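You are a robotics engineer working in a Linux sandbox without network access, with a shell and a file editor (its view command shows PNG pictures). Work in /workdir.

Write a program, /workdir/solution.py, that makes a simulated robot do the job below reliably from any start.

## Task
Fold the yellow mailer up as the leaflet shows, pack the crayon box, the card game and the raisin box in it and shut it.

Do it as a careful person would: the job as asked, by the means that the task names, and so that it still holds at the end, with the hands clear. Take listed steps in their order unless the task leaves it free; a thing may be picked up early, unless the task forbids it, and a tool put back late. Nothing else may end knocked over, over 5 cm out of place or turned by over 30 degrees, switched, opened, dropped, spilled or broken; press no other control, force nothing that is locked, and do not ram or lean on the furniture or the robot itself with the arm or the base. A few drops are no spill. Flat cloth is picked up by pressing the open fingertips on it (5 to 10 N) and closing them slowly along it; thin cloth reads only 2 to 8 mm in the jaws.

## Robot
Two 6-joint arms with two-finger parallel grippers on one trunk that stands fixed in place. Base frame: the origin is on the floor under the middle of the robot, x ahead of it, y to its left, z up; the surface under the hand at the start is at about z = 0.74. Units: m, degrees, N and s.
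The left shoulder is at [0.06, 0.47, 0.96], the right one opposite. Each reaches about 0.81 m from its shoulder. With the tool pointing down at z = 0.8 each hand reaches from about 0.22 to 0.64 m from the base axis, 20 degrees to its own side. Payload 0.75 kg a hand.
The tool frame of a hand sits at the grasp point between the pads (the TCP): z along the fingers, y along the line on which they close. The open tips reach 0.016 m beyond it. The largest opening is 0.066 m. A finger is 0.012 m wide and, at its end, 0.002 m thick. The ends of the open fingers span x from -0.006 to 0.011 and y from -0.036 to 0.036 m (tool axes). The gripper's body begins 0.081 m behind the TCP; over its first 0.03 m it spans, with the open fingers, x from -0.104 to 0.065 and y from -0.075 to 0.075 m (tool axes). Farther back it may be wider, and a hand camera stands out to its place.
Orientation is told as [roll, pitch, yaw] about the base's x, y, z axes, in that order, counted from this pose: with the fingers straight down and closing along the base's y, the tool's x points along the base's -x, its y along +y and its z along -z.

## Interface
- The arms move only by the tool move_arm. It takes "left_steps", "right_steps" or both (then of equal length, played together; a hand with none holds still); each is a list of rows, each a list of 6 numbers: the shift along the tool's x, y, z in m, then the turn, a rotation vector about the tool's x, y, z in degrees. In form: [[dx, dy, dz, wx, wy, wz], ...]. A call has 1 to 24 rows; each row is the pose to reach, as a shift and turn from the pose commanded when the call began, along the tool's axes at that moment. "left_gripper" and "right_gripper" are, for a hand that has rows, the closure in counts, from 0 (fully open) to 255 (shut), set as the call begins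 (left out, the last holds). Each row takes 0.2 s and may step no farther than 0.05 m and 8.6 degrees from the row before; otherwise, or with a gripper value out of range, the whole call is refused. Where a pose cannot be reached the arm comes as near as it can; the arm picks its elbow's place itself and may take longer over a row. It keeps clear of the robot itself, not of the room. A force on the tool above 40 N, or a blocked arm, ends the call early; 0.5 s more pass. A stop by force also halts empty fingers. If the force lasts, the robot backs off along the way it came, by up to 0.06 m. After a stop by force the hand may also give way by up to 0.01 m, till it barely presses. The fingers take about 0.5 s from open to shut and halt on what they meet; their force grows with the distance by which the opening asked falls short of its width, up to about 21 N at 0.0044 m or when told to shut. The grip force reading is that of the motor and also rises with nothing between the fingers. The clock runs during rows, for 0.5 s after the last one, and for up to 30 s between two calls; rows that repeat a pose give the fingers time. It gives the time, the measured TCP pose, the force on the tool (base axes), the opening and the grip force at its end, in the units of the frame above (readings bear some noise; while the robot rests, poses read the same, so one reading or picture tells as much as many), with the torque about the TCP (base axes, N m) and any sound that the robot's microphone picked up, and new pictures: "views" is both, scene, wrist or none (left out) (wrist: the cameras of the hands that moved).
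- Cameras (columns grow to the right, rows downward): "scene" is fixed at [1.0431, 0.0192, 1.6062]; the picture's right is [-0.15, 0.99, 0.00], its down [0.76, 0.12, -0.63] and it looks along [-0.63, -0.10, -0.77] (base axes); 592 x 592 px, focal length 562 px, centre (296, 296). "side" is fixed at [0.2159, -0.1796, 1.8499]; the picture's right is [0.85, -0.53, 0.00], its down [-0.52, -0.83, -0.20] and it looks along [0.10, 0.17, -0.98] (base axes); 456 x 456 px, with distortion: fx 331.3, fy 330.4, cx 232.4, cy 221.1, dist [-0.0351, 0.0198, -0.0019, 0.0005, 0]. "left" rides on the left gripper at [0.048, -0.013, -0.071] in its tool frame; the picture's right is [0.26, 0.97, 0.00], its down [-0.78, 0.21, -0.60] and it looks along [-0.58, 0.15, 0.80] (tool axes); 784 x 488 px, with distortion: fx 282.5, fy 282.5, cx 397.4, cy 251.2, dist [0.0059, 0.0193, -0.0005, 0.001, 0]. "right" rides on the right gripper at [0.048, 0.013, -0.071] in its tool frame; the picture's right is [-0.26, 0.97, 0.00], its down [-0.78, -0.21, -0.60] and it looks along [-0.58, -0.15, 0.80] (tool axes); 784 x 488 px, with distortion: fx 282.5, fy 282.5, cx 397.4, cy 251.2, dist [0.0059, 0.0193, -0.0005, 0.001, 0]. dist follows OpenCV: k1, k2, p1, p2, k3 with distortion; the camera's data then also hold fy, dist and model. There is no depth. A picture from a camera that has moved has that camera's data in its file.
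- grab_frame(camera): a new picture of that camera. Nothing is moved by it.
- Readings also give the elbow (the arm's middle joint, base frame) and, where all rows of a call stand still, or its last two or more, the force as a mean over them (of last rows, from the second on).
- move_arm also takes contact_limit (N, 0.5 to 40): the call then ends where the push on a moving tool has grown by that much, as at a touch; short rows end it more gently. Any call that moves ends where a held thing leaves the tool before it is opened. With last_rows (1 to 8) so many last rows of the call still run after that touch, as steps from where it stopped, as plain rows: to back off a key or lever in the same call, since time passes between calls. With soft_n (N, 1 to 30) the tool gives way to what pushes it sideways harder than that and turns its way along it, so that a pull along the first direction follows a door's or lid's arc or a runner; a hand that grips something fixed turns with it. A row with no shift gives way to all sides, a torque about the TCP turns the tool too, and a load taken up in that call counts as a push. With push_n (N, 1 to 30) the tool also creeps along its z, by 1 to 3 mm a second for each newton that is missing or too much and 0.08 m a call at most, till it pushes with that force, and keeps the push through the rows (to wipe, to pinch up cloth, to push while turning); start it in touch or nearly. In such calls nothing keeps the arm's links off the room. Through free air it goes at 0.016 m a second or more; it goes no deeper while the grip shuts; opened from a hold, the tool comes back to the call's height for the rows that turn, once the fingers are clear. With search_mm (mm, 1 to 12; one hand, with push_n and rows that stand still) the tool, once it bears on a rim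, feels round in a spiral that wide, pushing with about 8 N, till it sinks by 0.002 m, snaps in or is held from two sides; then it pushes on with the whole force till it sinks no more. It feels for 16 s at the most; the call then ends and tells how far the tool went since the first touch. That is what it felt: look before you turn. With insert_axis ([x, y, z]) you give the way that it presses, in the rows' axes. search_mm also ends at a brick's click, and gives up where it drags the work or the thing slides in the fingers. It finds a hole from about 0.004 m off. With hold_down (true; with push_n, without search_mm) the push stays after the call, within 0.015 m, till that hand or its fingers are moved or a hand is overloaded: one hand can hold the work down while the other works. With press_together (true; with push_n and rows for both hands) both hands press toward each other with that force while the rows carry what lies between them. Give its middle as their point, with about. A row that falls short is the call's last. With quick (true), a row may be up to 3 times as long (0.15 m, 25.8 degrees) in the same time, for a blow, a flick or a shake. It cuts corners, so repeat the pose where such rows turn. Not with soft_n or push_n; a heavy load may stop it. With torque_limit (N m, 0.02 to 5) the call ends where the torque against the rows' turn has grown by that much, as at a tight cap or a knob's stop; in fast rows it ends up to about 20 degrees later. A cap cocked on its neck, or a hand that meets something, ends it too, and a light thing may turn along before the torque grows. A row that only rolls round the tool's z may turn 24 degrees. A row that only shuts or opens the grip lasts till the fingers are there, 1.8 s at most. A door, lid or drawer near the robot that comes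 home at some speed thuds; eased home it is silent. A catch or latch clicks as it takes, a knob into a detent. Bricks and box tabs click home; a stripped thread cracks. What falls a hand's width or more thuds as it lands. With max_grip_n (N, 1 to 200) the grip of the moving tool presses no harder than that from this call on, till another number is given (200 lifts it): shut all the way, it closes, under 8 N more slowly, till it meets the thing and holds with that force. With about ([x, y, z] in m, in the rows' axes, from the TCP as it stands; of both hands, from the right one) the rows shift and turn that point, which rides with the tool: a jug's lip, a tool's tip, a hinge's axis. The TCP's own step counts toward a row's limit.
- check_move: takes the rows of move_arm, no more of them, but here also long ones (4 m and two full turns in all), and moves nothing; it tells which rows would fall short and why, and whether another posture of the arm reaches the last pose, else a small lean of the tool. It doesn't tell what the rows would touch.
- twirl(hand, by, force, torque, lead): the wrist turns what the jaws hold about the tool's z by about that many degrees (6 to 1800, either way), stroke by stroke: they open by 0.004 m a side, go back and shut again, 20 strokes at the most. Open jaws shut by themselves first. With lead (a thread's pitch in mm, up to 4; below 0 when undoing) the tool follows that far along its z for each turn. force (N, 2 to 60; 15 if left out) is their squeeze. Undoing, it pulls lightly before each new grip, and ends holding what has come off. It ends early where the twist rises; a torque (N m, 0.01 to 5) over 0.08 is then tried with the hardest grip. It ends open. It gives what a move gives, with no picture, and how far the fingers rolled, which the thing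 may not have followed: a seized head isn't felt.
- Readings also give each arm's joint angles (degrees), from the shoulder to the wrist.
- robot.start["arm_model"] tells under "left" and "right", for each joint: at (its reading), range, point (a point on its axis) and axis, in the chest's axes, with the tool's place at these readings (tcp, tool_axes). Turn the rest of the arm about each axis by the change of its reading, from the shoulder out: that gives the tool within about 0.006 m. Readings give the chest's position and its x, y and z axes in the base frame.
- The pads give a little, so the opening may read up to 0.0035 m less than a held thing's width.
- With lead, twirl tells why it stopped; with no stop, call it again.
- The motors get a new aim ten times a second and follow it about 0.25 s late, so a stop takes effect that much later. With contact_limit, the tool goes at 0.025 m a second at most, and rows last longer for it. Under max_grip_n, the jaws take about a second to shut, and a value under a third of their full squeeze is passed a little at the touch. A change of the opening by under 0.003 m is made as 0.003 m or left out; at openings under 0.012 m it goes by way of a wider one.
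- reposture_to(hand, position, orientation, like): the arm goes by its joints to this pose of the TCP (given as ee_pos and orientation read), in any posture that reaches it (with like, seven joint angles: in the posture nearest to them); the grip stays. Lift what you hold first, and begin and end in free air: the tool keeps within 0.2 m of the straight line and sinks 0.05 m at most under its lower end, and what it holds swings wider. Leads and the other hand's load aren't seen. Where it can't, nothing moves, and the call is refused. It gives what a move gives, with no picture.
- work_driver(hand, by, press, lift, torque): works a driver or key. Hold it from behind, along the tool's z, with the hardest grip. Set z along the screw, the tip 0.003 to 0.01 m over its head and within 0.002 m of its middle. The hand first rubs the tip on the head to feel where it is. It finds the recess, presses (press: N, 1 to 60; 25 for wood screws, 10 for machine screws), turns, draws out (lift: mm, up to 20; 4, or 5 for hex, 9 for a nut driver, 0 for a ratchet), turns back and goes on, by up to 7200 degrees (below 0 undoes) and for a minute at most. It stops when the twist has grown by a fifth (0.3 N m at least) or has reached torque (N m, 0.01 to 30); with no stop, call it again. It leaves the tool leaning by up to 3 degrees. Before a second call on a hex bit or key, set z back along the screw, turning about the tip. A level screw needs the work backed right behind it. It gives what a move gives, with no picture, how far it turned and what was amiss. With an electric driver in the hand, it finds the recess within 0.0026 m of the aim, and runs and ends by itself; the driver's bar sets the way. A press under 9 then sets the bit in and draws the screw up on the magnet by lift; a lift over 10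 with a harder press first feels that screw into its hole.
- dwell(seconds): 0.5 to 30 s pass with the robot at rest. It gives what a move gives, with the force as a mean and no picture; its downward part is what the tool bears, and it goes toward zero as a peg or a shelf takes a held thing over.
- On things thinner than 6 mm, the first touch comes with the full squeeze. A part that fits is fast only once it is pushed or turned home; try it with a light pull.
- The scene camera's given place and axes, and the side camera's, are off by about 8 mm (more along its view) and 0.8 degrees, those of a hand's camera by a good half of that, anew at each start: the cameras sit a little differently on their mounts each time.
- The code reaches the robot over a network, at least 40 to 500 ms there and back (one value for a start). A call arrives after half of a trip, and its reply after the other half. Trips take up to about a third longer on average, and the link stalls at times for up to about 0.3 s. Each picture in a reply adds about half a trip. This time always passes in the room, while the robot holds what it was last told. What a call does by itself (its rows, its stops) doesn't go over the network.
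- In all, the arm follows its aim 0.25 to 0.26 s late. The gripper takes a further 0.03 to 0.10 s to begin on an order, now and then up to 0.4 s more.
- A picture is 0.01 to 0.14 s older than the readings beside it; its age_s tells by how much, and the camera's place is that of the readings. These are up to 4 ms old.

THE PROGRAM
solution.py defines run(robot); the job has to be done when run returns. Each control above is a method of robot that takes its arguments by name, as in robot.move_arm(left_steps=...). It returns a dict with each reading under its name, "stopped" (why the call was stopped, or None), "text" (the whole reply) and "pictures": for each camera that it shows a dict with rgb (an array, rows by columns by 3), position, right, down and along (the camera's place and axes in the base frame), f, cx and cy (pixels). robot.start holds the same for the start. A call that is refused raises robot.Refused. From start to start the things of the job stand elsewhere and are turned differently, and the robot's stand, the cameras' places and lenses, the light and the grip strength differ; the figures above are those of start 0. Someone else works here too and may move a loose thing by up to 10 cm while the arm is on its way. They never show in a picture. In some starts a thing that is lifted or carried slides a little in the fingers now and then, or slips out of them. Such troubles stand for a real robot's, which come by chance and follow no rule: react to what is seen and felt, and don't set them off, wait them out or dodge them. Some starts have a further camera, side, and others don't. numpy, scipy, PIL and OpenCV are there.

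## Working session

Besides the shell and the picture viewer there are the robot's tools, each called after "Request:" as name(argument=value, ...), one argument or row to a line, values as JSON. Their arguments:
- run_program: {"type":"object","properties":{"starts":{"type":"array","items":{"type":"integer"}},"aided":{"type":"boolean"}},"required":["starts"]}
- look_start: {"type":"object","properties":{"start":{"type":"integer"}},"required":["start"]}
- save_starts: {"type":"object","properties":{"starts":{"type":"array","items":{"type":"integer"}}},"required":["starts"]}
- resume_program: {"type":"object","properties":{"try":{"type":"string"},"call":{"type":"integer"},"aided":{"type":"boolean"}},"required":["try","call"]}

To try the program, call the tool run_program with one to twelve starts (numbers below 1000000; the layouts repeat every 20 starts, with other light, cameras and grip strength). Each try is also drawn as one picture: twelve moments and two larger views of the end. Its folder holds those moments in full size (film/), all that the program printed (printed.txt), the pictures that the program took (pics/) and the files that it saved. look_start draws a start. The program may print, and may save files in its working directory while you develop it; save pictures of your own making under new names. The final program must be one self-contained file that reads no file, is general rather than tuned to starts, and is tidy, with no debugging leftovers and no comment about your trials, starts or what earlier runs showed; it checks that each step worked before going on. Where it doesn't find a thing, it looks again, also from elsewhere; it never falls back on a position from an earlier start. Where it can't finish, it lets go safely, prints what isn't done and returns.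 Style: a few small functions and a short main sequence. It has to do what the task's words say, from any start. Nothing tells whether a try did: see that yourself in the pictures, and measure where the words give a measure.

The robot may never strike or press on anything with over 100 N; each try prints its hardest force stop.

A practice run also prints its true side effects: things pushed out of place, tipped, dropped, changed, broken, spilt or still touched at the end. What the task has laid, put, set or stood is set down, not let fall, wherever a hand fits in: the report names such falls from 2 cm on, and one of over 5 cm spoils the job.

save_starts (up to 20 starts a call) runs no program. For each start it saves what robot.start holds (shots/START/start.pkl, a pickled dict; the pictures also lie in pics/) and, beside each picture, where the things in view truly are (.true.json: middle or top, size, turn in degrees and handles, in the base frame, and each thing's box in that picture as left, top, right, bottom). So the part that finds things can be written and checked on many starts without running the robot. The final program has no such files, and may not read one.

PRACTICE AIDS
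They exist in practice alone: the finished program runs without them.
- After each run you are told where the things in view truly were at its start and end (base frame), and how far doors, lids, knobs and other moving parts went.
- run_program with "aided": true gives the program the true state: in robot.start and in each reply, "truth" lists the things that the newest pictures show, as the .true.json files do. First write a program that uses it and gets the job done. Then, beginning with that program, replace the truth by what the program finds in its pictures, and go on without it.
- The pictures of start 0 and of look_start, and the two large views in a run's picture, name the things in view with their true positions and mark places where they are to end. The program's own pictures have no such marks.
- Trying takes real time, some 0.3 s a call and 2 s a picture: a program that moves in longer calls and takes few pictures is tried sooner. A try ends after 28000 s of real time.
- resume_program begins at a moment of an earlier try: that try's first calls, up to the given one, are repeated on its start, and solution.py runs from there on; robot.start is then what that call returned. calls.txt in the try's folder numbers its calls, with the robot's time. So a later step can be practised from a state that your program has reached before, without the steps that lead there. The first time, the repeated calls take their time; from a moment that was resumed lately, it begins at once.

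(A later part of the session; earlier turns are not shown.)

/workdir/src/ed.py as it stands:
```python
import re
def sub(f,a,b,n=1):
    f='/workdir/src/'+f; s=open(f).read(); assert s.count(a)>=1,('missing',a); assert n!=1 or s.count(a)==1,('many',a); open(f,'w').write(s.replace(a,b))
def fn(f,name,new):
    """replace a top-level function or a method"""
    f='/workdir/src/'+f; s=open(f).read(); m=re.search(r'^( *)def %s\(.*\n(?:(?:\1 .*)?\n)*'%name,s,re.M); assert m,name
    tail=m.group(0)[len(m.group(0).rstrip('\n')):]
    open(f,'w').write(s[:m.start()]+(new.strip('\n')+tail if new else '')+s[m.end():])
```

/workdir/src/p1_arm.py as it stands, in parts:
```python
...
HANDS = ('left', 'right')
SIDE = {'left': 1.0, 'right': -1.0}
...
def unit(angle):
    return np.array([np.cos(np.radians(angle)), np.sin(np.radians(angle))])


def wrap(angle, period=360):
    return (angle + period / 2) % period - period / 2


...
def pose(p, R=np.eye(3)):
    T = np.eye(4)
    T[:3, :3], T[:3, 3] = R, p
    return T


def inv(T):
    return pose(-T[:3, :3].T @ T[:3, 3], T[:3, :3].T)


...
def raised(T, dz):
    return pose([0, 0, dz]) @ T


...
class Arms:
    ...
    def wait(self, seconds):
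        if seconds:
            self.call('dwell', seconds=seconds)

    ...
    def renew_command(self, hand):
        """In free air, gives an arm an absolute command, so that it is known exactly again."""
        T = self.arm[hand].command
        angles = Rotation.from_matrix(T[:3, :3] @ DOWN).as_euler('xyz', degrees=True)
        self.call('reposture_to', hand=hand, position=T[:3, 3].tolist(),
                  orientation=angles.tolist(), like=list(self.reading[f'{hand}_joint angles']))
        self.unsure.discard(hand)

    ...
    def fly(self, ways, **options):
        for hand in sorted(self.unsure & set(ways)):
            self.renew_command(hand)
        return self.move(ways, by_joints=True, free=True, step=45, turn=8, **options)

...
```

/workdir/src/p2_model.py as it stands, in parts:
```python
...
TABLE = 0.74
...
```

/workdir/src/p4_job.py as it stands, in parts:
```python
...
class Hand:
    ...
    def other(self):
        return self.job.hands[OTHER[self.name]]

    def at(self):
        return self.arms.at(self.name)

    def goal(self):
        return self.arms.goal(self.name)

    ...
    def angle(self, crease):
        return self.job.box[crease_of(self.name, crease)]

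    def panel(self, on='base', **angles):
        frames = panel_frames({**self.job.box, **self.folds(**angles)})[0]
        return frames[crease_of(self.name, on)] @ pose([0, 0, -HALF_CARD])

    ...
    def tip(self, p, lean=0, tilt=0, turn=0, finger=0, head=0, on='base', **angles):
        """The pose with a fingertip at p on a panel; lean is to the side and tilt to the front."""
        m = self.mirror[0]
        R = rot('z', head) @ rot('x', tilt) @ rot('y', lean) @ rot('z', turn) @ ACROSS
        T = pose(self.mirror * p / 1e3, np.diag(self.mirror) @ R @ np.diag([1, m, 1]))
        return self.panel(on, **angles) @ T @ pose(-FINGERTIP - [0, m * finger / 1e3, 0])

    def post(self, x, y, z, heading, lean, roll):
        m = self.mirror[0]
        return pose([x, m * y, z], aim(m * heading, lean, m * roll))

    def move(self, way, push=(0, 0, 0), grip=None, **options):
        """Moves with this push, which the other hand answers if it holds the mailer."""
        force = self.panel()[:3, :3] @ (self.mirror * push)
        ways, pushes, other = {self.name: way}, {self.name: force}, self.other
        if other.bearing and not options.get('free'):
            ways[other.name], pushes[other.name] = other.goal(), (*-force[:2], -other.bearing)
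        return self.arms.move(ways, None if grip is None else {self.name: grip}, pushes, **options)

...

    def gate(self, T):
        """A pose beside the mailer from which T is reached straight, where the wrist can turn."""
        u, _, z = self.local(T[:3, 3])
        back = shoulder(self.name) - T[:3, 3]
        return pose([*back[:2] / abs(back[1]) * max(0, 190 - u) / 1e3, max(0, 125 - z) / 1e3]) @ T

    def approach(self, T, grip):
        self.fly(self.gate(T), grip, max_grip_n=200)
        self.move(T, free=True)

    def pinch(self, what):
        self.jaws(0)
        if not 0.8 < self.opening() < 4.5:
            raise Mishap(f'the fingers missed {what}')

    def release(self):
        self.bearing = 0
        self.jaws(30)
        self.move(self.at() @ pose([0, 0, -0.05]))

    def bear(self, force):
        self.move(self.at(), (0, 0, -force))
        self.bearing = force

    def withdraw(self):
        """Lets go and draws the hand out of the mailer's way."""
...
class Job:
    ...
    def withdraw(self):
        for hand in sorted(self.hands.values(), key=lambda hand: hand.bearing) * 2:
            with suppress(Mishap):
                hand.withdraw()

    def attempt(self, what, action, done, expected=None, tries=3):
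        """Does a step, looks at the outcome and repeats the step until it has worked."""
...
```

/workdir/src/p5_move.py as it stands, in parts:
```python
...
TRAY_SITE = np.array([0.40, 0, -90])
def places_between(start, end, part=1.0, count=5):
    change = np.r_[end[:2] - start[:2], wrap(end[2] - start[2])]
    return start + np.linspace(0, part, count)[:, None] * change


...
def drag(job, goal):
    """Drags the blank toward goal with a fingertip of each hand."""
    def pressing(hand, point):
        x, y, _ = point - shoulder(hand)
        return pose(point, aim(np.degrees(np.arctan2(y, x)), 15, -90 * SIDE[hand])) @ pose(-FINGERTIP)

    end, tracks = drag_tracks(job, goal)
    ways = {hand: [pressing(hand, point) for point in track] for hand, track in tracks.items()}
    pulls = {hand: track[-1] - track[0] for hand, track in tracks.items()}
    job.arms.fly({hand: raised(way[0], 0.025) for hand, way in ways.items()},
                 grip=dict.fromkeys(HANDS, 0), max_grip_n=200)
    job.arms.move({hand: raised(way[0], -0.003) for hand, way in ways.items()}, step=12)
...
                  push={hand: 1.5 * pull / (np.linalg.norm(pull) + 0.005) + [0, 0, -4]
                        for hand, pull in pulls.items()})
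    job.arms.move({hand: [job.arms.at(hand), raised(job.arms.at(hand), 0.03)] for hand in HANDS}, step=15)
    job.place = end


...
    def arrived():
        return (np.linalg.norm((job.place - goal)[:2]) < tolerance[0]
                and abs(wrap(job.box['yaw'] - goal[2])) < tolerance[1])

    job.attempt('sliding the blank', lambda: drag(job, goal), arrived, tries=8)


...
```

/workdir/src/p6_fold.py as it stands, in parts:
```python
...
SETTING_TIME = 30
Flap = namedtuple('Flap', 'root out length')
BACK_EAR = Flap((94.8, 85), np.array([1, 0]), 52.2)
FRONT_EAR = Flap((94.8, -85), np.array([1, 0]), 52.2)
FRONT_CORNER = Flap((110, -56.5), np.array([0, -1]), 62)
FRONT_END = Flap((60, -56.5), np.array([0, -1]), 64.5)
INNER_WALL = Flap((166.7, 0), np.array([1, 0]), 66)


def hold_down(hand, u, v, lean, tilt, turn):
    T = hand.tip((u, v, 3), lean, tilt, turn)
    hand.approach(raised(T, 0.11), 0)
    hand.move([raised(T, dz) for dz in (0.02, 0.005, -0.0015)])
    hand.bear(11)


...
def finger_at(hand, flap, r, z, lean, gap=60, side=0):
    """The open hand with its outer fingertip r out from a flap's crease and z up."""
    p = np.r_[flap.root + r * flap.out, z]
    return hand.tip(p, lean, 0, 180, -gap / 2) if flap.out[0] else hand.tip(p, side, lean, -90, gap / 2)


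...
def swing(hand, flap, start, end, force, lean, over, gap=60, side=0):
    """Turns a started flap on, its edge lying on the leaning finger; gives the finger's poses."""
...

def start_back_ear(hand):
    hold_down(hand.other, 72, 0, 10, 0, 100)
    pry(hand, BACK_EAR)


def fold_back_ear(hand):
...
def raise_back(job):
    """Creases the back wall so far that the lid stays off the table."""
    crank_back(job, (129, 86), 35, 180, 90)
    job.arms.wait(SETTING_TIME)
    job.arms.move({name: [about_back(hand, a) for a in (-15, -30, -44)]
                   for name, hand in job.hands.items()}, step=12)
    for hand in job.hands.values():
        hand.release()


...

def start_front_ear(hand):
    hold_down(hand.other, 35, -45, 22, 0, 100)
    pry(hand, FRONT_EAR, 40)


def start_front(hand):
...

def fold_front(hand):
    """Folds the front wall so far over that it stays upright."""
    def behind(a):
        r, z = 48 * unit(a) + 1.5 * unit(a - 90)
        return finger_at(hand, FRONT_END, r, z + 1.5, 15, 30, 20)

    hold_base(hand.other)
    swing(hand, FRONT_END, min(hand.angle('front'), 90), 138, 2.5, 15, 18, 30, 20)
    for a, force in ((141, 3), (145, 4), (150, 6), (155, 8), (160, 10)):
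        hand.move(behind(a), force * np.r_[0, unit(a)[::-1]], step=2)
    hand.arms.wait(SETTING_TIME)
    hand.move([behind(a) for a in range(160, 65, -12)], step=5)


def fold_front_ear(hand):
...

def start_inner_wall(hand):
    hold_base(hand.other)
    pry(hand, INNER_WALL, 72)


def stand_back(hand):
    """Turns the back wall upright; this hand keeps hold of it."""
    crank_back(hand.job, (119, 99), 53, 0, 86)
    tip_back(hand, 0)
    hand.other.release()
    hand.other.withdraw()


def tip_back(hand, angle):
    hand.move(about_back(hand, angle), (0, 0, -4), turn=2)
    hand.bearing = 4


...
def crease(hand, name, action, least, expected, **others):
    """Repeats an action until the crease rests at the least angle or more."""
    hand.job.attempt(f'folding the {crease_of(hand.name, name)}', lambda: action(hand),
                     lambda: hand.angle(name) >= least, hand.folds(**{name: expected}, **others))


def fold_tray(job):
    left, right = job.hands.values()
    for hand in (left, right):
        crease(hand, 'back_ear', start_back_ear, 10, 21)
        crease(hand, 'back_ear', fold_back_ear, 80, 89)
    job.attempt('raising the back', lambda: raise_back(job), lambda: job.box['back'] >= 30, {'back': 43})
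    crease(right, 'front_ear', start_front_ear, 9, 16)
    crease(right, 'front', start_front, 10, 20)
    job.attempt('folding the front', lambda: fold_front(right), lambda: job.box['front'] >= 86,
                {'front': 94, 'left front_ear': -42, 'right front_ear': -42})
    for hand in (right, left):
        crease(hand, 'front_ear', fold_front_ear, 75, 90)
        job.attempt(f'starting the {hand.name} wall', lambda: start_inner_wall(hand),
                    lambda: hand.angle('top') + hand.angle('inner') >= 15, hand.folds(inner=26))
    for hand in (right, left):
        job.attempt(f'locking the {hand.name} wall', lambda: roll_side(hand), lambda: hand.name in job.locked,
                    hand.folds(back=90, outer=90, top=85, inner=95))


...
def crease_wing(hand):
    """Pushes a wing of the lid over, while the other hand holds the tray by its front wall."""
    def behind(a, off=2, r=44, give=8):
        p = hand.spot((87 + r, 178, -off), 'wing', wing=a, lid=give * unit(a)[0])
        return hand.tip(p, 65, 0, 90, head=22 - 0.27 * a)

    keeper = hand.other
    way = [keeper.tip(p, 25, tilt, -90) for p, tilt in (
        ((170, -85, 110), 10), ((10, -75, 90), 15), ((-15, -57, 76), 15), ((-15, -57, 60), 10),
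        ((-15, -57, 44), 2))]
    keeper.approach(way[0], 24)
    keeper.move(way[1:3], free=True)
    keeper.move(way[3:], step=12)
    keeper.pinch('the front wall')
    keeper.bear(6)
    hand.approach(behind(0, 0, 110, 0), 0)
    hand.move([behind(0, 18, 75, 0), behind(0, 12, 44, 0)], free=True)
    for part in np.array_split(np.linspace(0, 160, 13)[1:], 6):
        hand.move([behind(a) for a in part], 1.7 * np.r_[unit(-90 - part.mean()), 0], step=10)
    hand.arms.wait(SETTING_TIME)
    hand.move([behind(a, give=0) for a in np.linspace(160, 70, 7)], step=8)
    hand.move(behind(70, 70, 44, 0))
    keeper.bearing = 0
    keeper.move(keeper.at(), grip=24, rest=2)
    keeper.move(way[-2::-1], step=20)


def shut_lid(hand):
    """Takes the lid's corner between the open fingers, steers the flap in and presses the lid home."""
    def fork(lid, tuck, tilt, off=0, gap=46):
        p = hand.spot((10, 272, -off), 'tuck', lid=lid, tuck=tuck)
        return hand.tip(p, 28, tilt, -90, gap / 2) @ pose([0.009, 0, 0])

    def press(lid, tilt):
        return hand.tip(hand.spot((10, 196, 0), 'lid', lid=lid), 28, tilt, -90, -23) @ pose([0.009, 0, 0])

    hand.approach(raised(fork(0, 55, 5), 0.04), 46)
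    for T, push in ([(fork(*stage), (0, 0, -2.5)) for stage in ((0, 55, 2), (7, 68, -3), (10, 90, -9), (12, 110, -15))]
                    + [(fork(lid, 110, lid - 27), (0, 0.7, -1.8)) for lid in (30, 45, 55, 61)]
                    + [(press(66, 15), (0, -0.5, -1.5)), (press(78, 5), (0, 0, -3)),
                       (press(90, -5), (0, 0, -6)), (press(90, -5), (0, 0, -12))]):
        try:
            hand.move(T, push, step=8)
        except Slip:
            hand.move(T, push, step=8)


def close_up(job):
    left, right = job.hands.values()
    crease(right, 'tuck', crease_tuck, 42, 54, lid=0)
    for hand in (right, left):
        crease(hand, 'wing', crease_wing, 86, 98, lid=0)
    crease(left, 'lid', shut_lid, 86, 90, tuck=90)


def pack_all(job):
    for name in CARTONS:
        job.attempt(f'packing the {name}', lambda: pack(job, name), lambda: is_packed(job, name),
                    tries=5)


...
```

```bash
cd /workdir/src; ./tr 075_9 42 60; ./tr 075_9 119 175; echo; ./tr 075_20 61 76;  ./tr 075_20 101 116
```

```text
42 drag:9 l[-5,5,7]w0.0 r[0,3,-1]w0.0
43 drag:9 l[-5,5,7] r[-1,2,-1]
44 drag:11 l[-3,2,3] r[0,1,1]
45 drag:12 l[0,-2,1] r[6,-1,-3] | @270,59,-88 
46 drag:15 l[-2,1,5] r[1,0,2]
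52 look @267,59,-88.4 (270,59,-88)
52 sliding the blank t=118
53 drag:9 l[-2,4,2]w0.0 r[-3,2,-1]w0.0
54 drag:9 l[-4,4,2] r[-3,2,-1]
55 drag:11 l[-2,2,1] r[-2,1,0]
56 drag:12 l[2,-2,-2] r[2,1,-1] | @274,38,-86 
57 drag:15 l[1,-1,2] r[-1,1,3] | @274,37,-86 
122 hold_down:3 r[-2,0,3]
123 bear:1 r[4,-2,-3]
126 pry:7 l[-4,1,2]
127 pry:8 l[-4,1,2] r[4,-2,-3]
128 pry:10 l[-4,-1,-1] r[-2,-3,-3] | @296,-1,-89 
129 pry:11 l[-22,-10,7] r[-5,-5,-3] | @295,-3,-90 
130 pry:12 l[-14,-7,5] r[-5,-6,-3]
131 pry:13 l[-9,-3,3] r[-3,-6,-3] | @295,-4,-90 
132 pry:14 l[0,0,1] r[-1,-7,-3] | @294,-6,-90 
134 withdraw:10 r[-1,-2,2] | @294,-7,-90 
138 look LBE=0(0) @290,-9,-89.9 (294,-7,-90)
138 folding the left back_ear t=311
142 hold_down:3 r[-3,0,1]
143 bear:1 r[0,-1,-1] | @293,-8,-90 
146 pry:7 l[-1,1,3]
147 pry:8 l[0,-1,0] r[0,-1,-1]
148 pry:10 l[-1,-1,1] r[-2,0,-1]
149 pry:11 l[-4,2,3] r[-3,-1,-1] | LBE=12 @294,-9,-91 
150 pry:12 l[-16,-9,4] r[-3,-1,-1] | LBE=0 @294,-10,-91 
151 pry:13 l[-11,-5,5] r[-3,-2,-1]
152 pry:14 l[0,-1,0] r[-1,-2,-2] | @293,-11,-91 
158 look LBE=-0(0) @290,-13,-91.3 (293,-11,-91)
158 folding the left back_ear t=352
162 hold_down:3 r[-2,0,1]
163 bear:1 r[0,-1,-1] | @293,-12,-91 
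166 pry:7 l[-3,1,0]
167 pry:8 l[-3,1,3] r[1,-1,-1]
168 pry:10 l[-6,-4,0] r[-3,-1,-1] | @298,-12,-95 
169 pry:11 l[-11,-1,6] r[-3,-1,-1] | LBE=16 @299,-13,-96 
170 pry:12 l[-14,-9,5] r[-3,-1,-1] | LBE=2 
171 pry:13 l[-11,-3,6] r[-3,-1,-1]
172 pry:14 l[0,0,1] r[-1,-2,-1] | @298,-15,-96 
174 withdraw:10 r[-3,1,3] | @298,-16,-96 

64 hold_down:3 r[-2,-1,3]
65 bear:1 r[2,-1,0] | @305,-4,-88 
68 pry:7 l[-3,-1,0]
69 pry:8 l[-2,-2,1] r[2,-1,0]
70 pry:10 l[-2,0,1] r[-3,0,0] | @306,-5,-88 
71 pry:11 l[-4,3,5] r[-3,-1,0] | LBE=14 @307,-6,-89 
72 pry:12 l[-14,-7,6] r[-3,-1,0] | LBE=-0 
73 pry:13 l[-9,-4,5] r[-3,-1,0]
74 pry:14 l[1,0,2] r[-1,-2,0] | @306,-7,-89 
76 withdraw:10 r[-2,0,1] | @305,-8,-89 
104 hold_down:3 r[-3,1,3]
105 bear:1 r[1,-1,0] | @302,-15,-90 
108 pry:7 l[0,2,0]
109 pry:8 l[-1,0,1] r[1,-1,0]
110 pry:10 l[-1,-1,1] r[-3,0,0] | @303,-15,-91 
111 pry:11 l[-3,2,3] r[-3,-1,-1] | LBE=12 @304,-16,-92 
112 pry:12 l[-3,2,3] r[-3,-1,-1] | LBE=27 
113 pry:13 l[-15,-6,7] r[-2,-1,0] | LBE=17 
114 pry:14 l[-1,-1,1] r[-1,-2,0] | @303,-17,-92 
116 withdraw:10 r[-4,1,2] | @302,-18,-92 
```

```bash
cd /workdir/src; ./tr 075_0 173 210; echo; ./tr 075_17 174 190; echo; ./tr 075_20 201 216; echo; ./tr 075_0 255 290
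```

```text
175 crank_back:16 l[-2,-1,3]
176 pinch:1 l[-2,-1,3]w2.1 | LBE=77 @305,-2,-86 
177 approach:1 r[1,-1,-1]w39.9 | @305,-1,-86 
179 crank_back:16 r[0,0,4]
180 pinch:1 r[2,2,4]w2.1 | LBE=78 RBE=79 @306,1,-86 
181 crank:5 l[0,5,2] r[-1,7,4] | back=39 LBE=89 RBE=89 @312,3,-86 
182 crank:5 l[0,0,3] r[-4,0,5] | back=14 LBE=92 LO=3 RBE=91 RO=3 @334,2,-90,t14 
183 raise_back:3 | RBE=90 
184 raise_back:4 l[0,0,3] r[-1,1,4] | lid=39 LBE=90 LO=0 RBE=89 RO=0 @375,-1,-90,t55 
185 release:2 l[1,2,3]w30.3 | @371,-5,-88,t55 
186 release:3 l[4,0,-2] | lid=38 
187 release:2 r[1,1,1]w30.0 | back=13 lid=14 tuck=1 @345,-4,-89 
188 release:3 r[1,1,-1]
193 look back=23(13) lid=0(14) RBE=97(89) @342,-3,-89.0 (345,-4,-89)
193 raising the back t=466
196 crank_back:16 l[-1,-2,4]
197 pinch:1 l[-1,-1,4]w2.1 | LBE=85 @345,-7,-89 
200 crank_back:16 r[-1,-1,3]
201 pinch:1 r[1,2,3]w2.1 | RBE=87 @346,-6,-88 
202 crank:5 l[1,4,5] r[0,6,4] | back=30 LBE=88 RBE=89 @352,-4,-89,t1 
203 crank:5 l[0,-1,3] r[-2,-2,5] | back=74 LBE=90 @401,1,-90 
204 raise_back:3
205 raise_back:4 l[2,0,3] r[0,1,3] | back=36 LBE=88 RBE=88 @404,0,-90,t3 
206 release:2 l[1,0,2]w30.0
207 release:3 l[0,1,1] | lid=15 
208 release:2 r[0,1,2]w30.0 | @404,0,-90 
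209 release:3 r[-2,-2,0]

176 crank_back:16 l[-2,0,3]
177 pinch:1 l[-2,0,3]w2.1 | LBE=78 RBE=96 @300,7,-91 
178 approach:1 r[1,-1,-1]w40.3 | @300,7,-90 
180 crank_back:16 r[0,1,4]
181 pinch:1 r[2,3,2]w2.1 | RBE=79 @302,9,-90 
182 crank:5 l[-2,5,3] r[1,7,3] | back=39 LBE=90 RBE=90 @306,9,-90 
183 crank:5 l[-2,-1,4] r[-2,-1,4] | back=14 LBE=91 LO=3 RBE=91 RO=3 @332,4,-90,t14 
184 raise_back:3
185 raise_back:4 l[-2,-1,1] r[1,0,2] | lid=44 LBE=90 LO=0 RBE=90 RO=0 @373,3,-90,t55 
186 release:2 l[-2,0,1]w30.0 | lid=40 LW=1 RBE=88 @367,0,-87,t55 
187 release:3 l[-1,0,-2] | lid=39 
188 release:2 r[1,0,1]w30.0 | back=12 lid=15 tuck=1 @323,1,-87 
189 release:3 r[1,0,-2]

203 crank_back:16 l[-1,0,2]
204 pinch:1 l[-2,1,3]w1.7 | LBE=77 @298,-14,-89 
207 crank_back:16 r[-1,2,3]
208 pinch:1 r[2,4,3]w1.7 | LBE=78 RBE=78 @300,-11,-89 
209 crank:5 l[0,5,2] r[-1,7,4] | back=41 LBE=89 RBE=89 @305,-10,-89 
210 crank:5 l[-2,-3,3] r[0,3,6] | back=85 LBE=87 RBE=93 @402,-5,-87 
211 raise_back:3 | back=86 RBE=92 @403,-5,-87 
212 raise_back:4 l[0,1,2] r[1,4,4] | back=44 RBE=88 @404,-2,-89 
213 release:2 l[1,0,0]w29.8
214 release:3 l[2,-1,-1] | back=43 
215 release:2 r[1,4,4]w29.8
216 release:3 r[0,2,4]

258 hold_down:3 l[-2,-2,6]
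259 bear:1 l[4,-3,-3] | @397,10,-91 
261 approach:2 r[-1,-2,-2] | @397,11,-91 
262 pry:7 r[-2,2,1]
263 pry:8 l[4,-3,-3] r[1,1,2]
264 pry:10 l[5,-4,-3] r[2,0,0] | back=35 RFE=9 @396,11,-91 
265 pry:11 l[6,-5,-3] r[1,2,1] | front=8 RFE=24 @396,12,-90 
266 pry:12 l[6,-5,-3] r[1,1,0] | front=18 RFE=33 
267 pry:13 l[5,-5,-3] r[2,6,3] | front=20 RFE=73 
268 pry:14 l[5,-5,-3] r[0,0,2] | front=9 RFE=35 
270 withdraw:10 l[-1,0,0] | @395,14,-90 
274 look front=9(9) back=45(35) lid=0(15) LBE=96(88) RFE=10(35) RBE=97(88) @392,15,-90.5 (395,14,-90)
274 folding the front t=666
278 hold_down:3 l[-3,0,6]
279 bear:1 l[5,-1,-2] | @394,17,-90 
282 pry:7 r[-2,0,0]
283 pry:8 l[5,-1,-2] r[-1,2,2] | RFE=32 
284 pry:10 l[7,-4,-2] r[5,6,0] | RFE=31 @391,19,-90 
285 pry:11 l[7,-4,-2] r[2,12,6] | front=21 RFE=51 @391,19,-89 
286 pry:12 l[7,-4,-2] r[5,11,5] | RFE=62 
287 pry:13 l[7,-4,-2] r[5,11,7] | front=9 RFE=57 
288 pry:14 l[7,-4,-2] r[2,1,4] | RFE=36 
290 withdraw:10 l[-1,1,1] | @390,21,-90 
```

```bash
cd /workdir/src
./tr 075_20 266 283; echo; ./tr 075_5 221 238; ./tr 075_5 273 290; echo; ./tr 075_16 382 432 200
```

```text
266 bear:1 l[2,-1,0] | @400,9,-90 
269 swing:9 l[2,-1,0] r[-2,0,3]
270 swing:10 l[2,-1,0] r[-2,-1,2]
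271 swing:14 l[4,-2,0] r[-1,2,2]w60.4 | front=54 @401,10,-88 
272 swing:14 l[4,-2,0] r[-1,2,0]w31.0 | front=96 @404,9,-86 
273 swing:14 l[4,-1,1] r[-9,-11,5]w31.4 | front=117 LO=1 RFE=14 RO=-6 RT=4 @405,9,-86,t1 
274 fold_front:9 l[5,-1,0] r[-8,-8,2] | front=122 back=41 RFE=2 RO=-0 RT=1 @406,10,-85 
275 fold_front:9 l[5,-1,0] r[-7,-6,1] | front=130 RFE=1 
276 fold_front:9 l[5,-1,0] r[-4,-6,2] | front=136 LFE=-2 LO=0 RFE=-2 
277 fold_front:9 l[5,-1,0] r[-5,-5,2] | front=142 LFE=-14 RFE=-16 
278 fold_front:9 l[5,-1,0] r[-4,-6,5] | front=144 LFE=-20 RFE=-21 
279 fold_front:10 | LFE=-21 RFE=-22 
280 fold_front:11 l[5,-1,0] r[-2,0,2] | front=86 LFE=-9 RFE=-2 @407,10,-85 
282 withdraw:10 l[-3,1,1] | @406,11,-85 

221 bear:1 l[2,0,-1]
222 approach:1 r[-2,2,0]w59.8 | @401,13,-91 
224 swing:9 l[2,-1,-1] r[-2,1,2] | @400,13,-91 
225 swing:10 l[2,-1,-1] r[-1,0,2]
226 swing:14 l[3,-1,-1] r[-1,4,2]w60.5 | front=54 @402,12,-90 
227 swing:14 l[4,-3,-1] r[-1,1,0]w31.0 | front=94 back=42 @404,12,-87 
228 swing:14 l[6,0,-1] r[-5,-8,1]w31.2 | front=97 RFE=19 @414,13,-82 
229 fold_front:9 l[7,1,-1] r[-6,-9,0] | @415,13,-81 
230 fold_front:9 l[7,1,-1] r[-6,-11,-1] | @416,14,-81 
231 fold_front:9 l[7,0,0] r[0,-8,-4] | front=96 @419,13,-78 
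232 fold_front:9 l[7,0,0] r[8,-2,-10] | front=77 @426,13,-73 
233 fold_front:9 l[7,0,0] r[12,-1,-14] | front=71 @427,13,-73 
234 fold_front:10 | @427,13,-72 
235 fold_front:11 l[8,1,-1] r[-2,2,2] | front=54 @428,14,-71 
237 withdraw:10 l[-3,0,0] | @428,15,-72 
273 bear:1 l[1,0,-1] | @447,29,-55 
276 swing:9 l[1,0,-1] r[0,4,2]
277 swing:10 l[1,0,-1] r[-1,1,1] | front=58 
278 swing:14 l[1,0,-1] r[0,5,8]w60.2 | front=97 
279 swing:14 l[2,0,1] r[-1,3,5]w31.0 | front=117 LO=2 RFE=16 RO=-6 RT=5 @447,29,-55,t2 
280 swing:14 l[2,0,-1] r[-1,1,2]w30.9 | front=137 LFE=-4 LO=0 RFE=-3 RO=-0 RT=0 @447,29,-55 
281 fold_front:9 l[2,0,-1] r[-1,1,2] | front=140 LFE=-10 RFE=-10 
282 fold_front:9 l[2,0,-1] r[-1,0,2] | front=143 LFE=-16 RFE=-18 
283 fold_front:9 l[2,0,-1] r[-1,0,3] | front=147 LFE=-27 RFE=-28 
284 fold_front:9 l[2,-1,-1] r[-1,1,2] | front=153 LFE=-49 RFE=-49 
285 fold_front:9 l[2,-1,-1] r[-2,1,0] | front=160 LFE=-75 RFE=-75 
286 fold_front:10 | LFE=-76 RFE=-76 
287 fold_front:11 l[3,-1,-1] r[-1,2,0] | front=96 LFE=-43 RFE=-43 
289 withdraw:10 l[0,1,0] | @446,31,-55 

384 crank_back:16 l[-1,0,1]
385 pinch:1 l[-1,0,1]w1.7 | LBE=90 @421,12,-68 
387 approach:2 r[1,3,2] | @420,12,-68 
388 crank_back:16 r[0,1,3]
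389 pinch:1 r[2,2,3]w2.0 | RBE=89 @421,12,-68 
390 crank:5 l[-2,4,5] r[3,6,7] | @425,12,-68,t1 
391 crank:5 l[0,-2,1] r[0,2,2] | LBE=91 LO=1 RBE=88 RO=1 @398,3,-91,t4 
392 tip_back:1 l[0,-2,0]
393 release:2 r[2,-1,-2]w29.7 | @398,3,-91,t3 
394 release:3 l[0,-3,0] r[0,0,1] | @398,4,-91,t3 
396 look:3 r[0,-1,0] | @398,4,-91,t2 
398 look front=87(87) back=39(42) LBE=99(91) RBE=100(88) RT=-28(19) RI=56(8) @396,1,-90.7 (398,4,-91)
399 approach:1 r[1,2,-2]w0.0 | LBE=90 
401 crease_top:9 l[2,-1,-2] r[-3,1,3] | LBE=96 RO=4 RT=41 RI=20 @400,11,-92 
402 crease_top:10 l[2,-1,-2] r[-3,0,5] | back=43 LBE=97 RO=28 RT=42 RI=18 @399,11,-92,t1 
403 crease_top:11 l[1,-2,-2] r[-2,-2,2] | LBE=98 RO=75 RT=28 RI=12 @398,12,-93 
404 crease_top:12 l[-1,-2,-2] r[-6,-6,5] | back=44 LBE=100 RFE=89 RBE=91 RO=89 RT=26 RI=11 
405 crease_top:13 l[-1,-2,-2] r[-6,-6,6] | RFE=90 RBE=94 RO=90 RT=36 RI=15 @398,12,-94 
406 crease_top:14 l[-2,-2,-3] r[-5,-5,7] | front=86 back=43 LBE=102 RFE=103 RBE=96 RO=91 RT=44 RI=25 
407 crease_top:15 l[-3,-1,-2] r[-4,-5,6] | front=85 RFE=133 RBE=99 RO=93 RT=46 RI=33 
408 crease_top:16 | back=41 LBE=103 RFE=105 RBE=98 RO=91 RT=67 RI=15 @397,12,-93 
409 crease_top:17 l[0,-4,-3] r[-2,-1,4] | back=45 LBE=97 RFE=92 RO=52 RT=38 @399,10,-92 
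411 look:3 r[0,-4,0] | RBE=93 
413 look front=85(85) back=45(45) RO=49(52) RT=14(38) RI=43(15) @397,7,-92.2 (399,10,-92)
416 look front=85(85) back=45(45) RO=53(52) RT=17(38) RI=37(15) @398,7,-92.0 (399,10,-92)
417 tip_back:1 l[2,-2,-2] | back=51 LBE=93 @401,8,-91 
420 look front=84(85) back=50(51) RO=79(52) RT=42(38) RI=39(15) @426,-17,-80.2 (401,8,-91)
421 tip_back:1 l[2,1,-1] | front=88 back=57 LFE=92 
422 look:3 r[0,-3,0] | back=58 
424 look front=90(88) back=80(58) LFE=82(92) RO=93(52) RT=-9(38) RI=37(15) @427,-37,-84.0 (401,8,-91)
425 tip_back:1 l[2,0,0] | front=76 back=66 LFE=93 LBE=94 
426 look:3 r[1,-1,-1] | LFE=92 @401,7,-92 
428 look front=91(76) back=78(66) LFE=82(92) RO=93(52) RT=-7(38) RI=33(15) @397,-36,-91.0 (401,7,-92)
429 tip_back:1 l[-8,0,22] | LBE=93 @396,-2,-95,t8 
429 STOP tip_back:1 stopped in row 5 (left hand): the force on the tool passed its limit at 51 N (the readings are from after the stop); the commanded pose is now the measured one []
429 MISHAP stopped in row 5 (left hand): the force on the tool passed its limit at 51 N (the readings are from after the stop); the commanded pose is now the measured one ['roll_side', 'trim_back', 't
430 withdraw:9 l[0,0,0]w16.8 | back=43 lid=-1 LO=0 @390,-2,-96 
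431 withdraw:10 l[-26,22,7] | front=77 RI=14 @389,-2,-96 
431 STOP withdraw:10 None ["left hand out of reach, approached as far as the arm can: row 10 (row 10: the arm would meet the robot's body; short by 0.013 m and 0.0 degrees)"]
432 STOP withdraw:10 None ["left hand out of reach, approached as far as the arm can: row 4 (row 4: the arm would meet the robot's body; short by 0.017 m and 0.0 degrees)"]
```

```bash
cd /workdir/src; python - <<'E'
from ed import *
F='p1_arm.py'
sub(F,'''            self.renew_command(hand)
''','''            with suppress(Mishap):
                self.renew_command(hand)
''')
F='p4_job.py'
fn(F,'gate','''
    def gate(self, T):
        """A pose beside the mailer from which T is reached straight, where the wrist can turn."""
        (x, y, z), side = T[:3, 3], SIDE[self.name]
        out = max(0, min(0.19 + side * self.job.box['y'], 0.22) - side * y)
        back = np.clip(x - 0.25, 0, 0.8 * out)
        return pose([-back, side * out, max(0, TABLE + 0.125 - z)]) @ T
''')
sub(F,'''    def post(self,''','''    def hold_on(self, on):
        """Gives the pose that the hand comes to if it follows the panel which it has pinched."""
        grip = inv(self.panel(on)) @ self.at()
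        return lambda **angles: self.panel(on, **angles) @ grip

    def post(self,''')
F='p5_move.py'
sub(F,'''    job.arms.move({hand: raised(way[0], -0.003) for hand, way in ways.items()}, step=12)
    job.arms.move({hand: [raised(T, -0.001) for T in way[1:]] for hand, way in ways.items()}, step=5,
                  push={hand: 1.5 * pull / (np.linalg.norm(pull) + 0.005) + [0, 0, -4]
                        for hand, pull in pulls.items()})
''','''    job.arms.move({hand: raised(way[0], -0.006) for hand, way in ways.items()}, step=12)
    felt = {hand: (job.arms.at(hand) - way[0])[2, 3] for hand, way in ways.items()}
    job.arms.move({hand: [raised(T, felt[hand]) for T in way] for hand, way in ways.items()}, step=5,
                  push={hand: 2 * pull / (np.linalg.norm(pull) + 0.005) + [0, 0, -8]
                        for hand, pull in pulls.items()})
''')
sub(F,"arrived, tries=8)","arrived, tries=20)")
F='p6_fold.py'
fn(F,'pry','''
def pry(hand, flap, top, lean=8, force=5):
    """Starts a flat flap: a fingertip on the table presses against its edge and rises."""
    def edge(a, off=0):
        return finger_at(hand, flap, *flap.length * unit(a) + [off, table], lean)

    table = -3
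    hand.approach(finger_at(hand, flap, flap.length + 9, 100, 18), 60)
    hand.move(raised(edge(0, 9), 0.018), free=True)
    hand.move(edge(0, 9), step=12)
    table += (hand.at() - hand.goal())[2, 3] * 1e3
    hand.move(edge(0), -np.r_[force * flap.out, 3.5], step=4)
    for a in np.linspace(0, top, 2 + top // 14)[1:]:
        c, s = unit(a - 10)
        hand.move(edge(a), -(force if a < 42 else 2.5) * np.r_[c * flap.out, s], step=4)
    hand.move(edge(top, flap.length * (unit(top / 2) - unit(top))[0] + 14), step=15)
''')
fn(F,'start_back_ear','''
def start_back_ear(hand):
    hold_down(hand.other, 60, 35, 12, 0, 100)
    pry(hand, BACK_EAR, 40)
''')
fn(F,'crank_back','''
def ear_grip(hand, spot, slant, turn, wall):
    return hand.tip((*spot, 1.5), 90, 0, turn, 0, slant, 'back_ear', back=wall,
                    back_ear=min(78 + wall / 3, 88))


def take_back_ear(hand, spot, slant, turn):
    wall = hand.angle('back')
    hand.approach(raised(ear_grip(hand, spot, slant - 18 * (wall < 60), turn, wall), 0.05), 40)
    hand.move(ear_grip(hand, spot, slant, turn, wall), step=15)
    hand.pinch('a back ear')


def crank_back(job, end):
    """Turns the back wall up by both ears, carries it to the tray's site and keeps hold of it."""
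    def crank(angles, goal, push):
        ways = {name: [] for name in HANDS}
        for a, job.place in zip(np.linspace(*angles, 5), places_between(job.place, goal)):
            for name, hand in job.hands.items():
                ways[name].append(ear_grip(hand, *CRANK_GRIP, a) @ misses[name])
        job.arms.move(ways, push=dict.fromkeys(HANDS, (0, 0, push)), step=10)

    start, over = job.box['back'], max(50, job.box['back'])
    for hand in job.hands.values():
        take_back_ear(hand, *CRANK_GRIP)
    misses = {name: inv(hand.goal()) @ hand.at() for name, hand in job.hands.items()}
    # Pushing down helps only once the pinched spot has come over the crease.
    crank((start, over), job.place, 1)
    crank((over, over), TRAY_SITE, 2.5)
    crank((over, end), TRAY_SITE, -3)
    job.box['back'] = end
''')
sub(F,"crank_back(job, (129, 86), 35, 180, 90)","crank_back(job, 92)")
sub(F,"for a in (-15, -30, -44)]","for a in (-15, -30, -42)]")
sub(F,"FRONT_CORNER = Flap((110,","FRONT_CORNER = Flap((108,")
sub(F,"FRONT_END = Flap((60,","FRONT_END = Flap((55,")
sub(F,"INNER_WALL = Flap((166.7, 0), np.array([1, 0]), 66)\n","""INNER_WALL = Flap((166.7, 0), np.array([1, 0]), 66)
# Grips on a back ear: the spot, the fingers' slant toward the lid and their turn.
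CRANK_GRIP = ((129, 86), 35, 180)
STEADYING_GRIP = ((121, 97), 53, 0)
""")
fn(F,'stand_back','''
def stand_back(hand):
    """Turns the back wall upright; this hand keeps hold of it."""
    crank_back(hand.job, 78)
    hand.release()
    hand.withdraw()
    take_back_ear(hand, *STEADYING_GRIP)
    hand.bear(4)
    hand.other.release()
    hand.other.withdraw()
    tip_back(hand, 8)
''')
fn(F,'start_front_ear','''
def start_front_ear(hand):
    hold_down(hand.other, 35, -45, 22, 0, 100)
    pry(hand, FRONT_EAR, 29)
''')
fn(F,'start_front','''
def loosen_front(hand):
    """Lifts the stiff front wall a little, from under the root of its started ear."""
    hold_down(hand.other, -50, 5, 25, 0, 100)
    pry(hand, FRONT_CORNER, 20, 17, 4)


def start_front(hand):
    hold_down(hand.other, 5, 10, 25, 0, 100)
    pry(hand, FRONT_END, 52, 17, 3.5)
''')
fn(F,'fold_front','''
def fold_front(hand):
    """Folds the front wall so far over that it stays upright."""
    def behind(a):
        r, z = 50 * unit(a) + 1.5 * unit(a - 90)
        return finger_at(hand, FRONT_END, r, z + 1.5, 15, 30, 27)

    hold_down(hand.other, -18, 12, 26, 0, 100)
    swing(hand, FRONT_END, min(hand.angle('front'), 60), 96, 2.5, 15, 18, 30, 27)
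    for a, force in ((108, 4.5), (122, 4), (136, 4), (145, 6), (153, 9), (160, 12)):
        hand.move(behind(a), force * np.r_[0, unit(a)[::-1]], step=4)
    hand.arms.wait(SETTING_TIME)
    hand.move([behind(a) for a in range(160, 65, -12)], step=5)
''')
sub(F,"def start_inner_wall(hand):",'''def take_front_wall(hand):
    way = [hand.tip(p, 25, tilt, -90) for p, tilt in (
        ((170, -85, 110), 10), ((10, -75, 90), 15), ((-15, -57, 76), 15), ((-15, -57, 60), 10),
        ((-15, -57, 44), 2))]
    hand.approach(way[0], 30)
    hand.move(way[1:3], free=True)
    hand.move(way[3:], step=12)
    hand.pinch('the front wall')


def leave_front_wall(hand):
    hand.bearing = 0
    hand.move(hand.at(), grip=30, rest=2)
    hand.move([hand.tip(p, 25, 15, -90) for p in ((-15, -57, 76), (10, -75, 90))], step=20)


def square_up(job):
    """Brings the tray back to its site by its front wall, if it has slid."""
    def draw(hand):
        take_front_wall(hand)
        follow, way = hand.hold_on('base'), []
        for job.place in places_between(job.place, TRAY_SITE):
            way.append(follow())
        hand.move(way, (0, 0, 0.5), step=8, turn=2)
        leave_front_wall(hand)

    job.attempt('squaring the tray', lambda: draw(job.hands['left' if job.box['y'] > 0 else 'right']),
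                lambda: is_at(job, TRAY_SITE, (0.02, 4)))


def start_inner_wall(hand):''')
s=open(F).read(); a=s.index("    way = [keeper.tip(p, 25"); b=s.index("    keeper.bear(6)"); s=s[:a]+"    take_front_wall(keeper)\n"+s[b:]
a=s.index("    keeper.bearing = 0\n"); b=s.index("\n\ndef shut_lid"); s=s[:a]+"    leave_front_wall(keeper)\n"+s[b:]; open(F,'w').write(s)
sub(F,'''    crease(right, 'front_ear', start_front_ear, 9, 16)
    crease(right, 'front', start_front, 10, 20)
''','''    crease(right, 'front_ear', start_front_ear, 7, 12)
    crease(right, 'front', loosen_front, 3, 7, front_ear=14)
    crease(right, 'front', start_front, 12, 20)
''')
sub(F,"job.box['front'] >= 86,","job.box['front'] >= 82,")
sub(F,'''        crease(hand, 'front_ear', fold_front_ear, 75, 90)
''','''        square_up(job)
        crease(hand, 'front_ear', fold_front_ear, 75, 90)
''')
sub(F,'''    for hand in (right, left):
        job.attempt(f'locking''','''    for hand in (right, left):
        square_up(job)
        job.attempt(f'locking''')
sub(F,"def pack_all(job):\n","def pack_all(job):\n    square_up(job)\n")
sub(F,"        crease(hand, 'wing'","        square_up(job)\n        crease(hand, 'wing'")
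sub(F,"lambda: job.box['back'] >= 30, {'back': 43})","lambda: job.box['back'] >= 30,\n                {'back': 43, 'left back_ear': 88, 'right back_ear': 88})")
F='p5_move.py'
fn(F,'slide','''
def is_at(job, goal, tolerance):
    return (np.linalg.norm((job.place - goal)[:2]) < tolerance[0]
            and abs(wrap(job.box['yaw'] - goal[2])) < tolerance[1])


def slide(job, goal, tolerance=(0.01, 3)):
    job.attempt('sliding the blank', lambda: drag(job, goal), lambda: is_at(job, goal, tolerance),
                tries=20)
''')
E
python mock.py
```

```text
folding the front | pry<loosen_front<_attempt: hands=18
folding the front | swing<fold_front<_attempt: hands=13 | fold_front<_attempt: hands=13
folding the right front_ear | fold_front_ear<_attempt: hands=17
folding the left front_ear | fold_front_ear<_attempt: hands=17
locking the left wall | wrap_side<roll_side<_attempt: hands=10 | roll_side<_attempt: hands=11
folding the lid | shut_lid<_attempt<close_up: l.jump=-31
[446, 1405.3999999999983]
```

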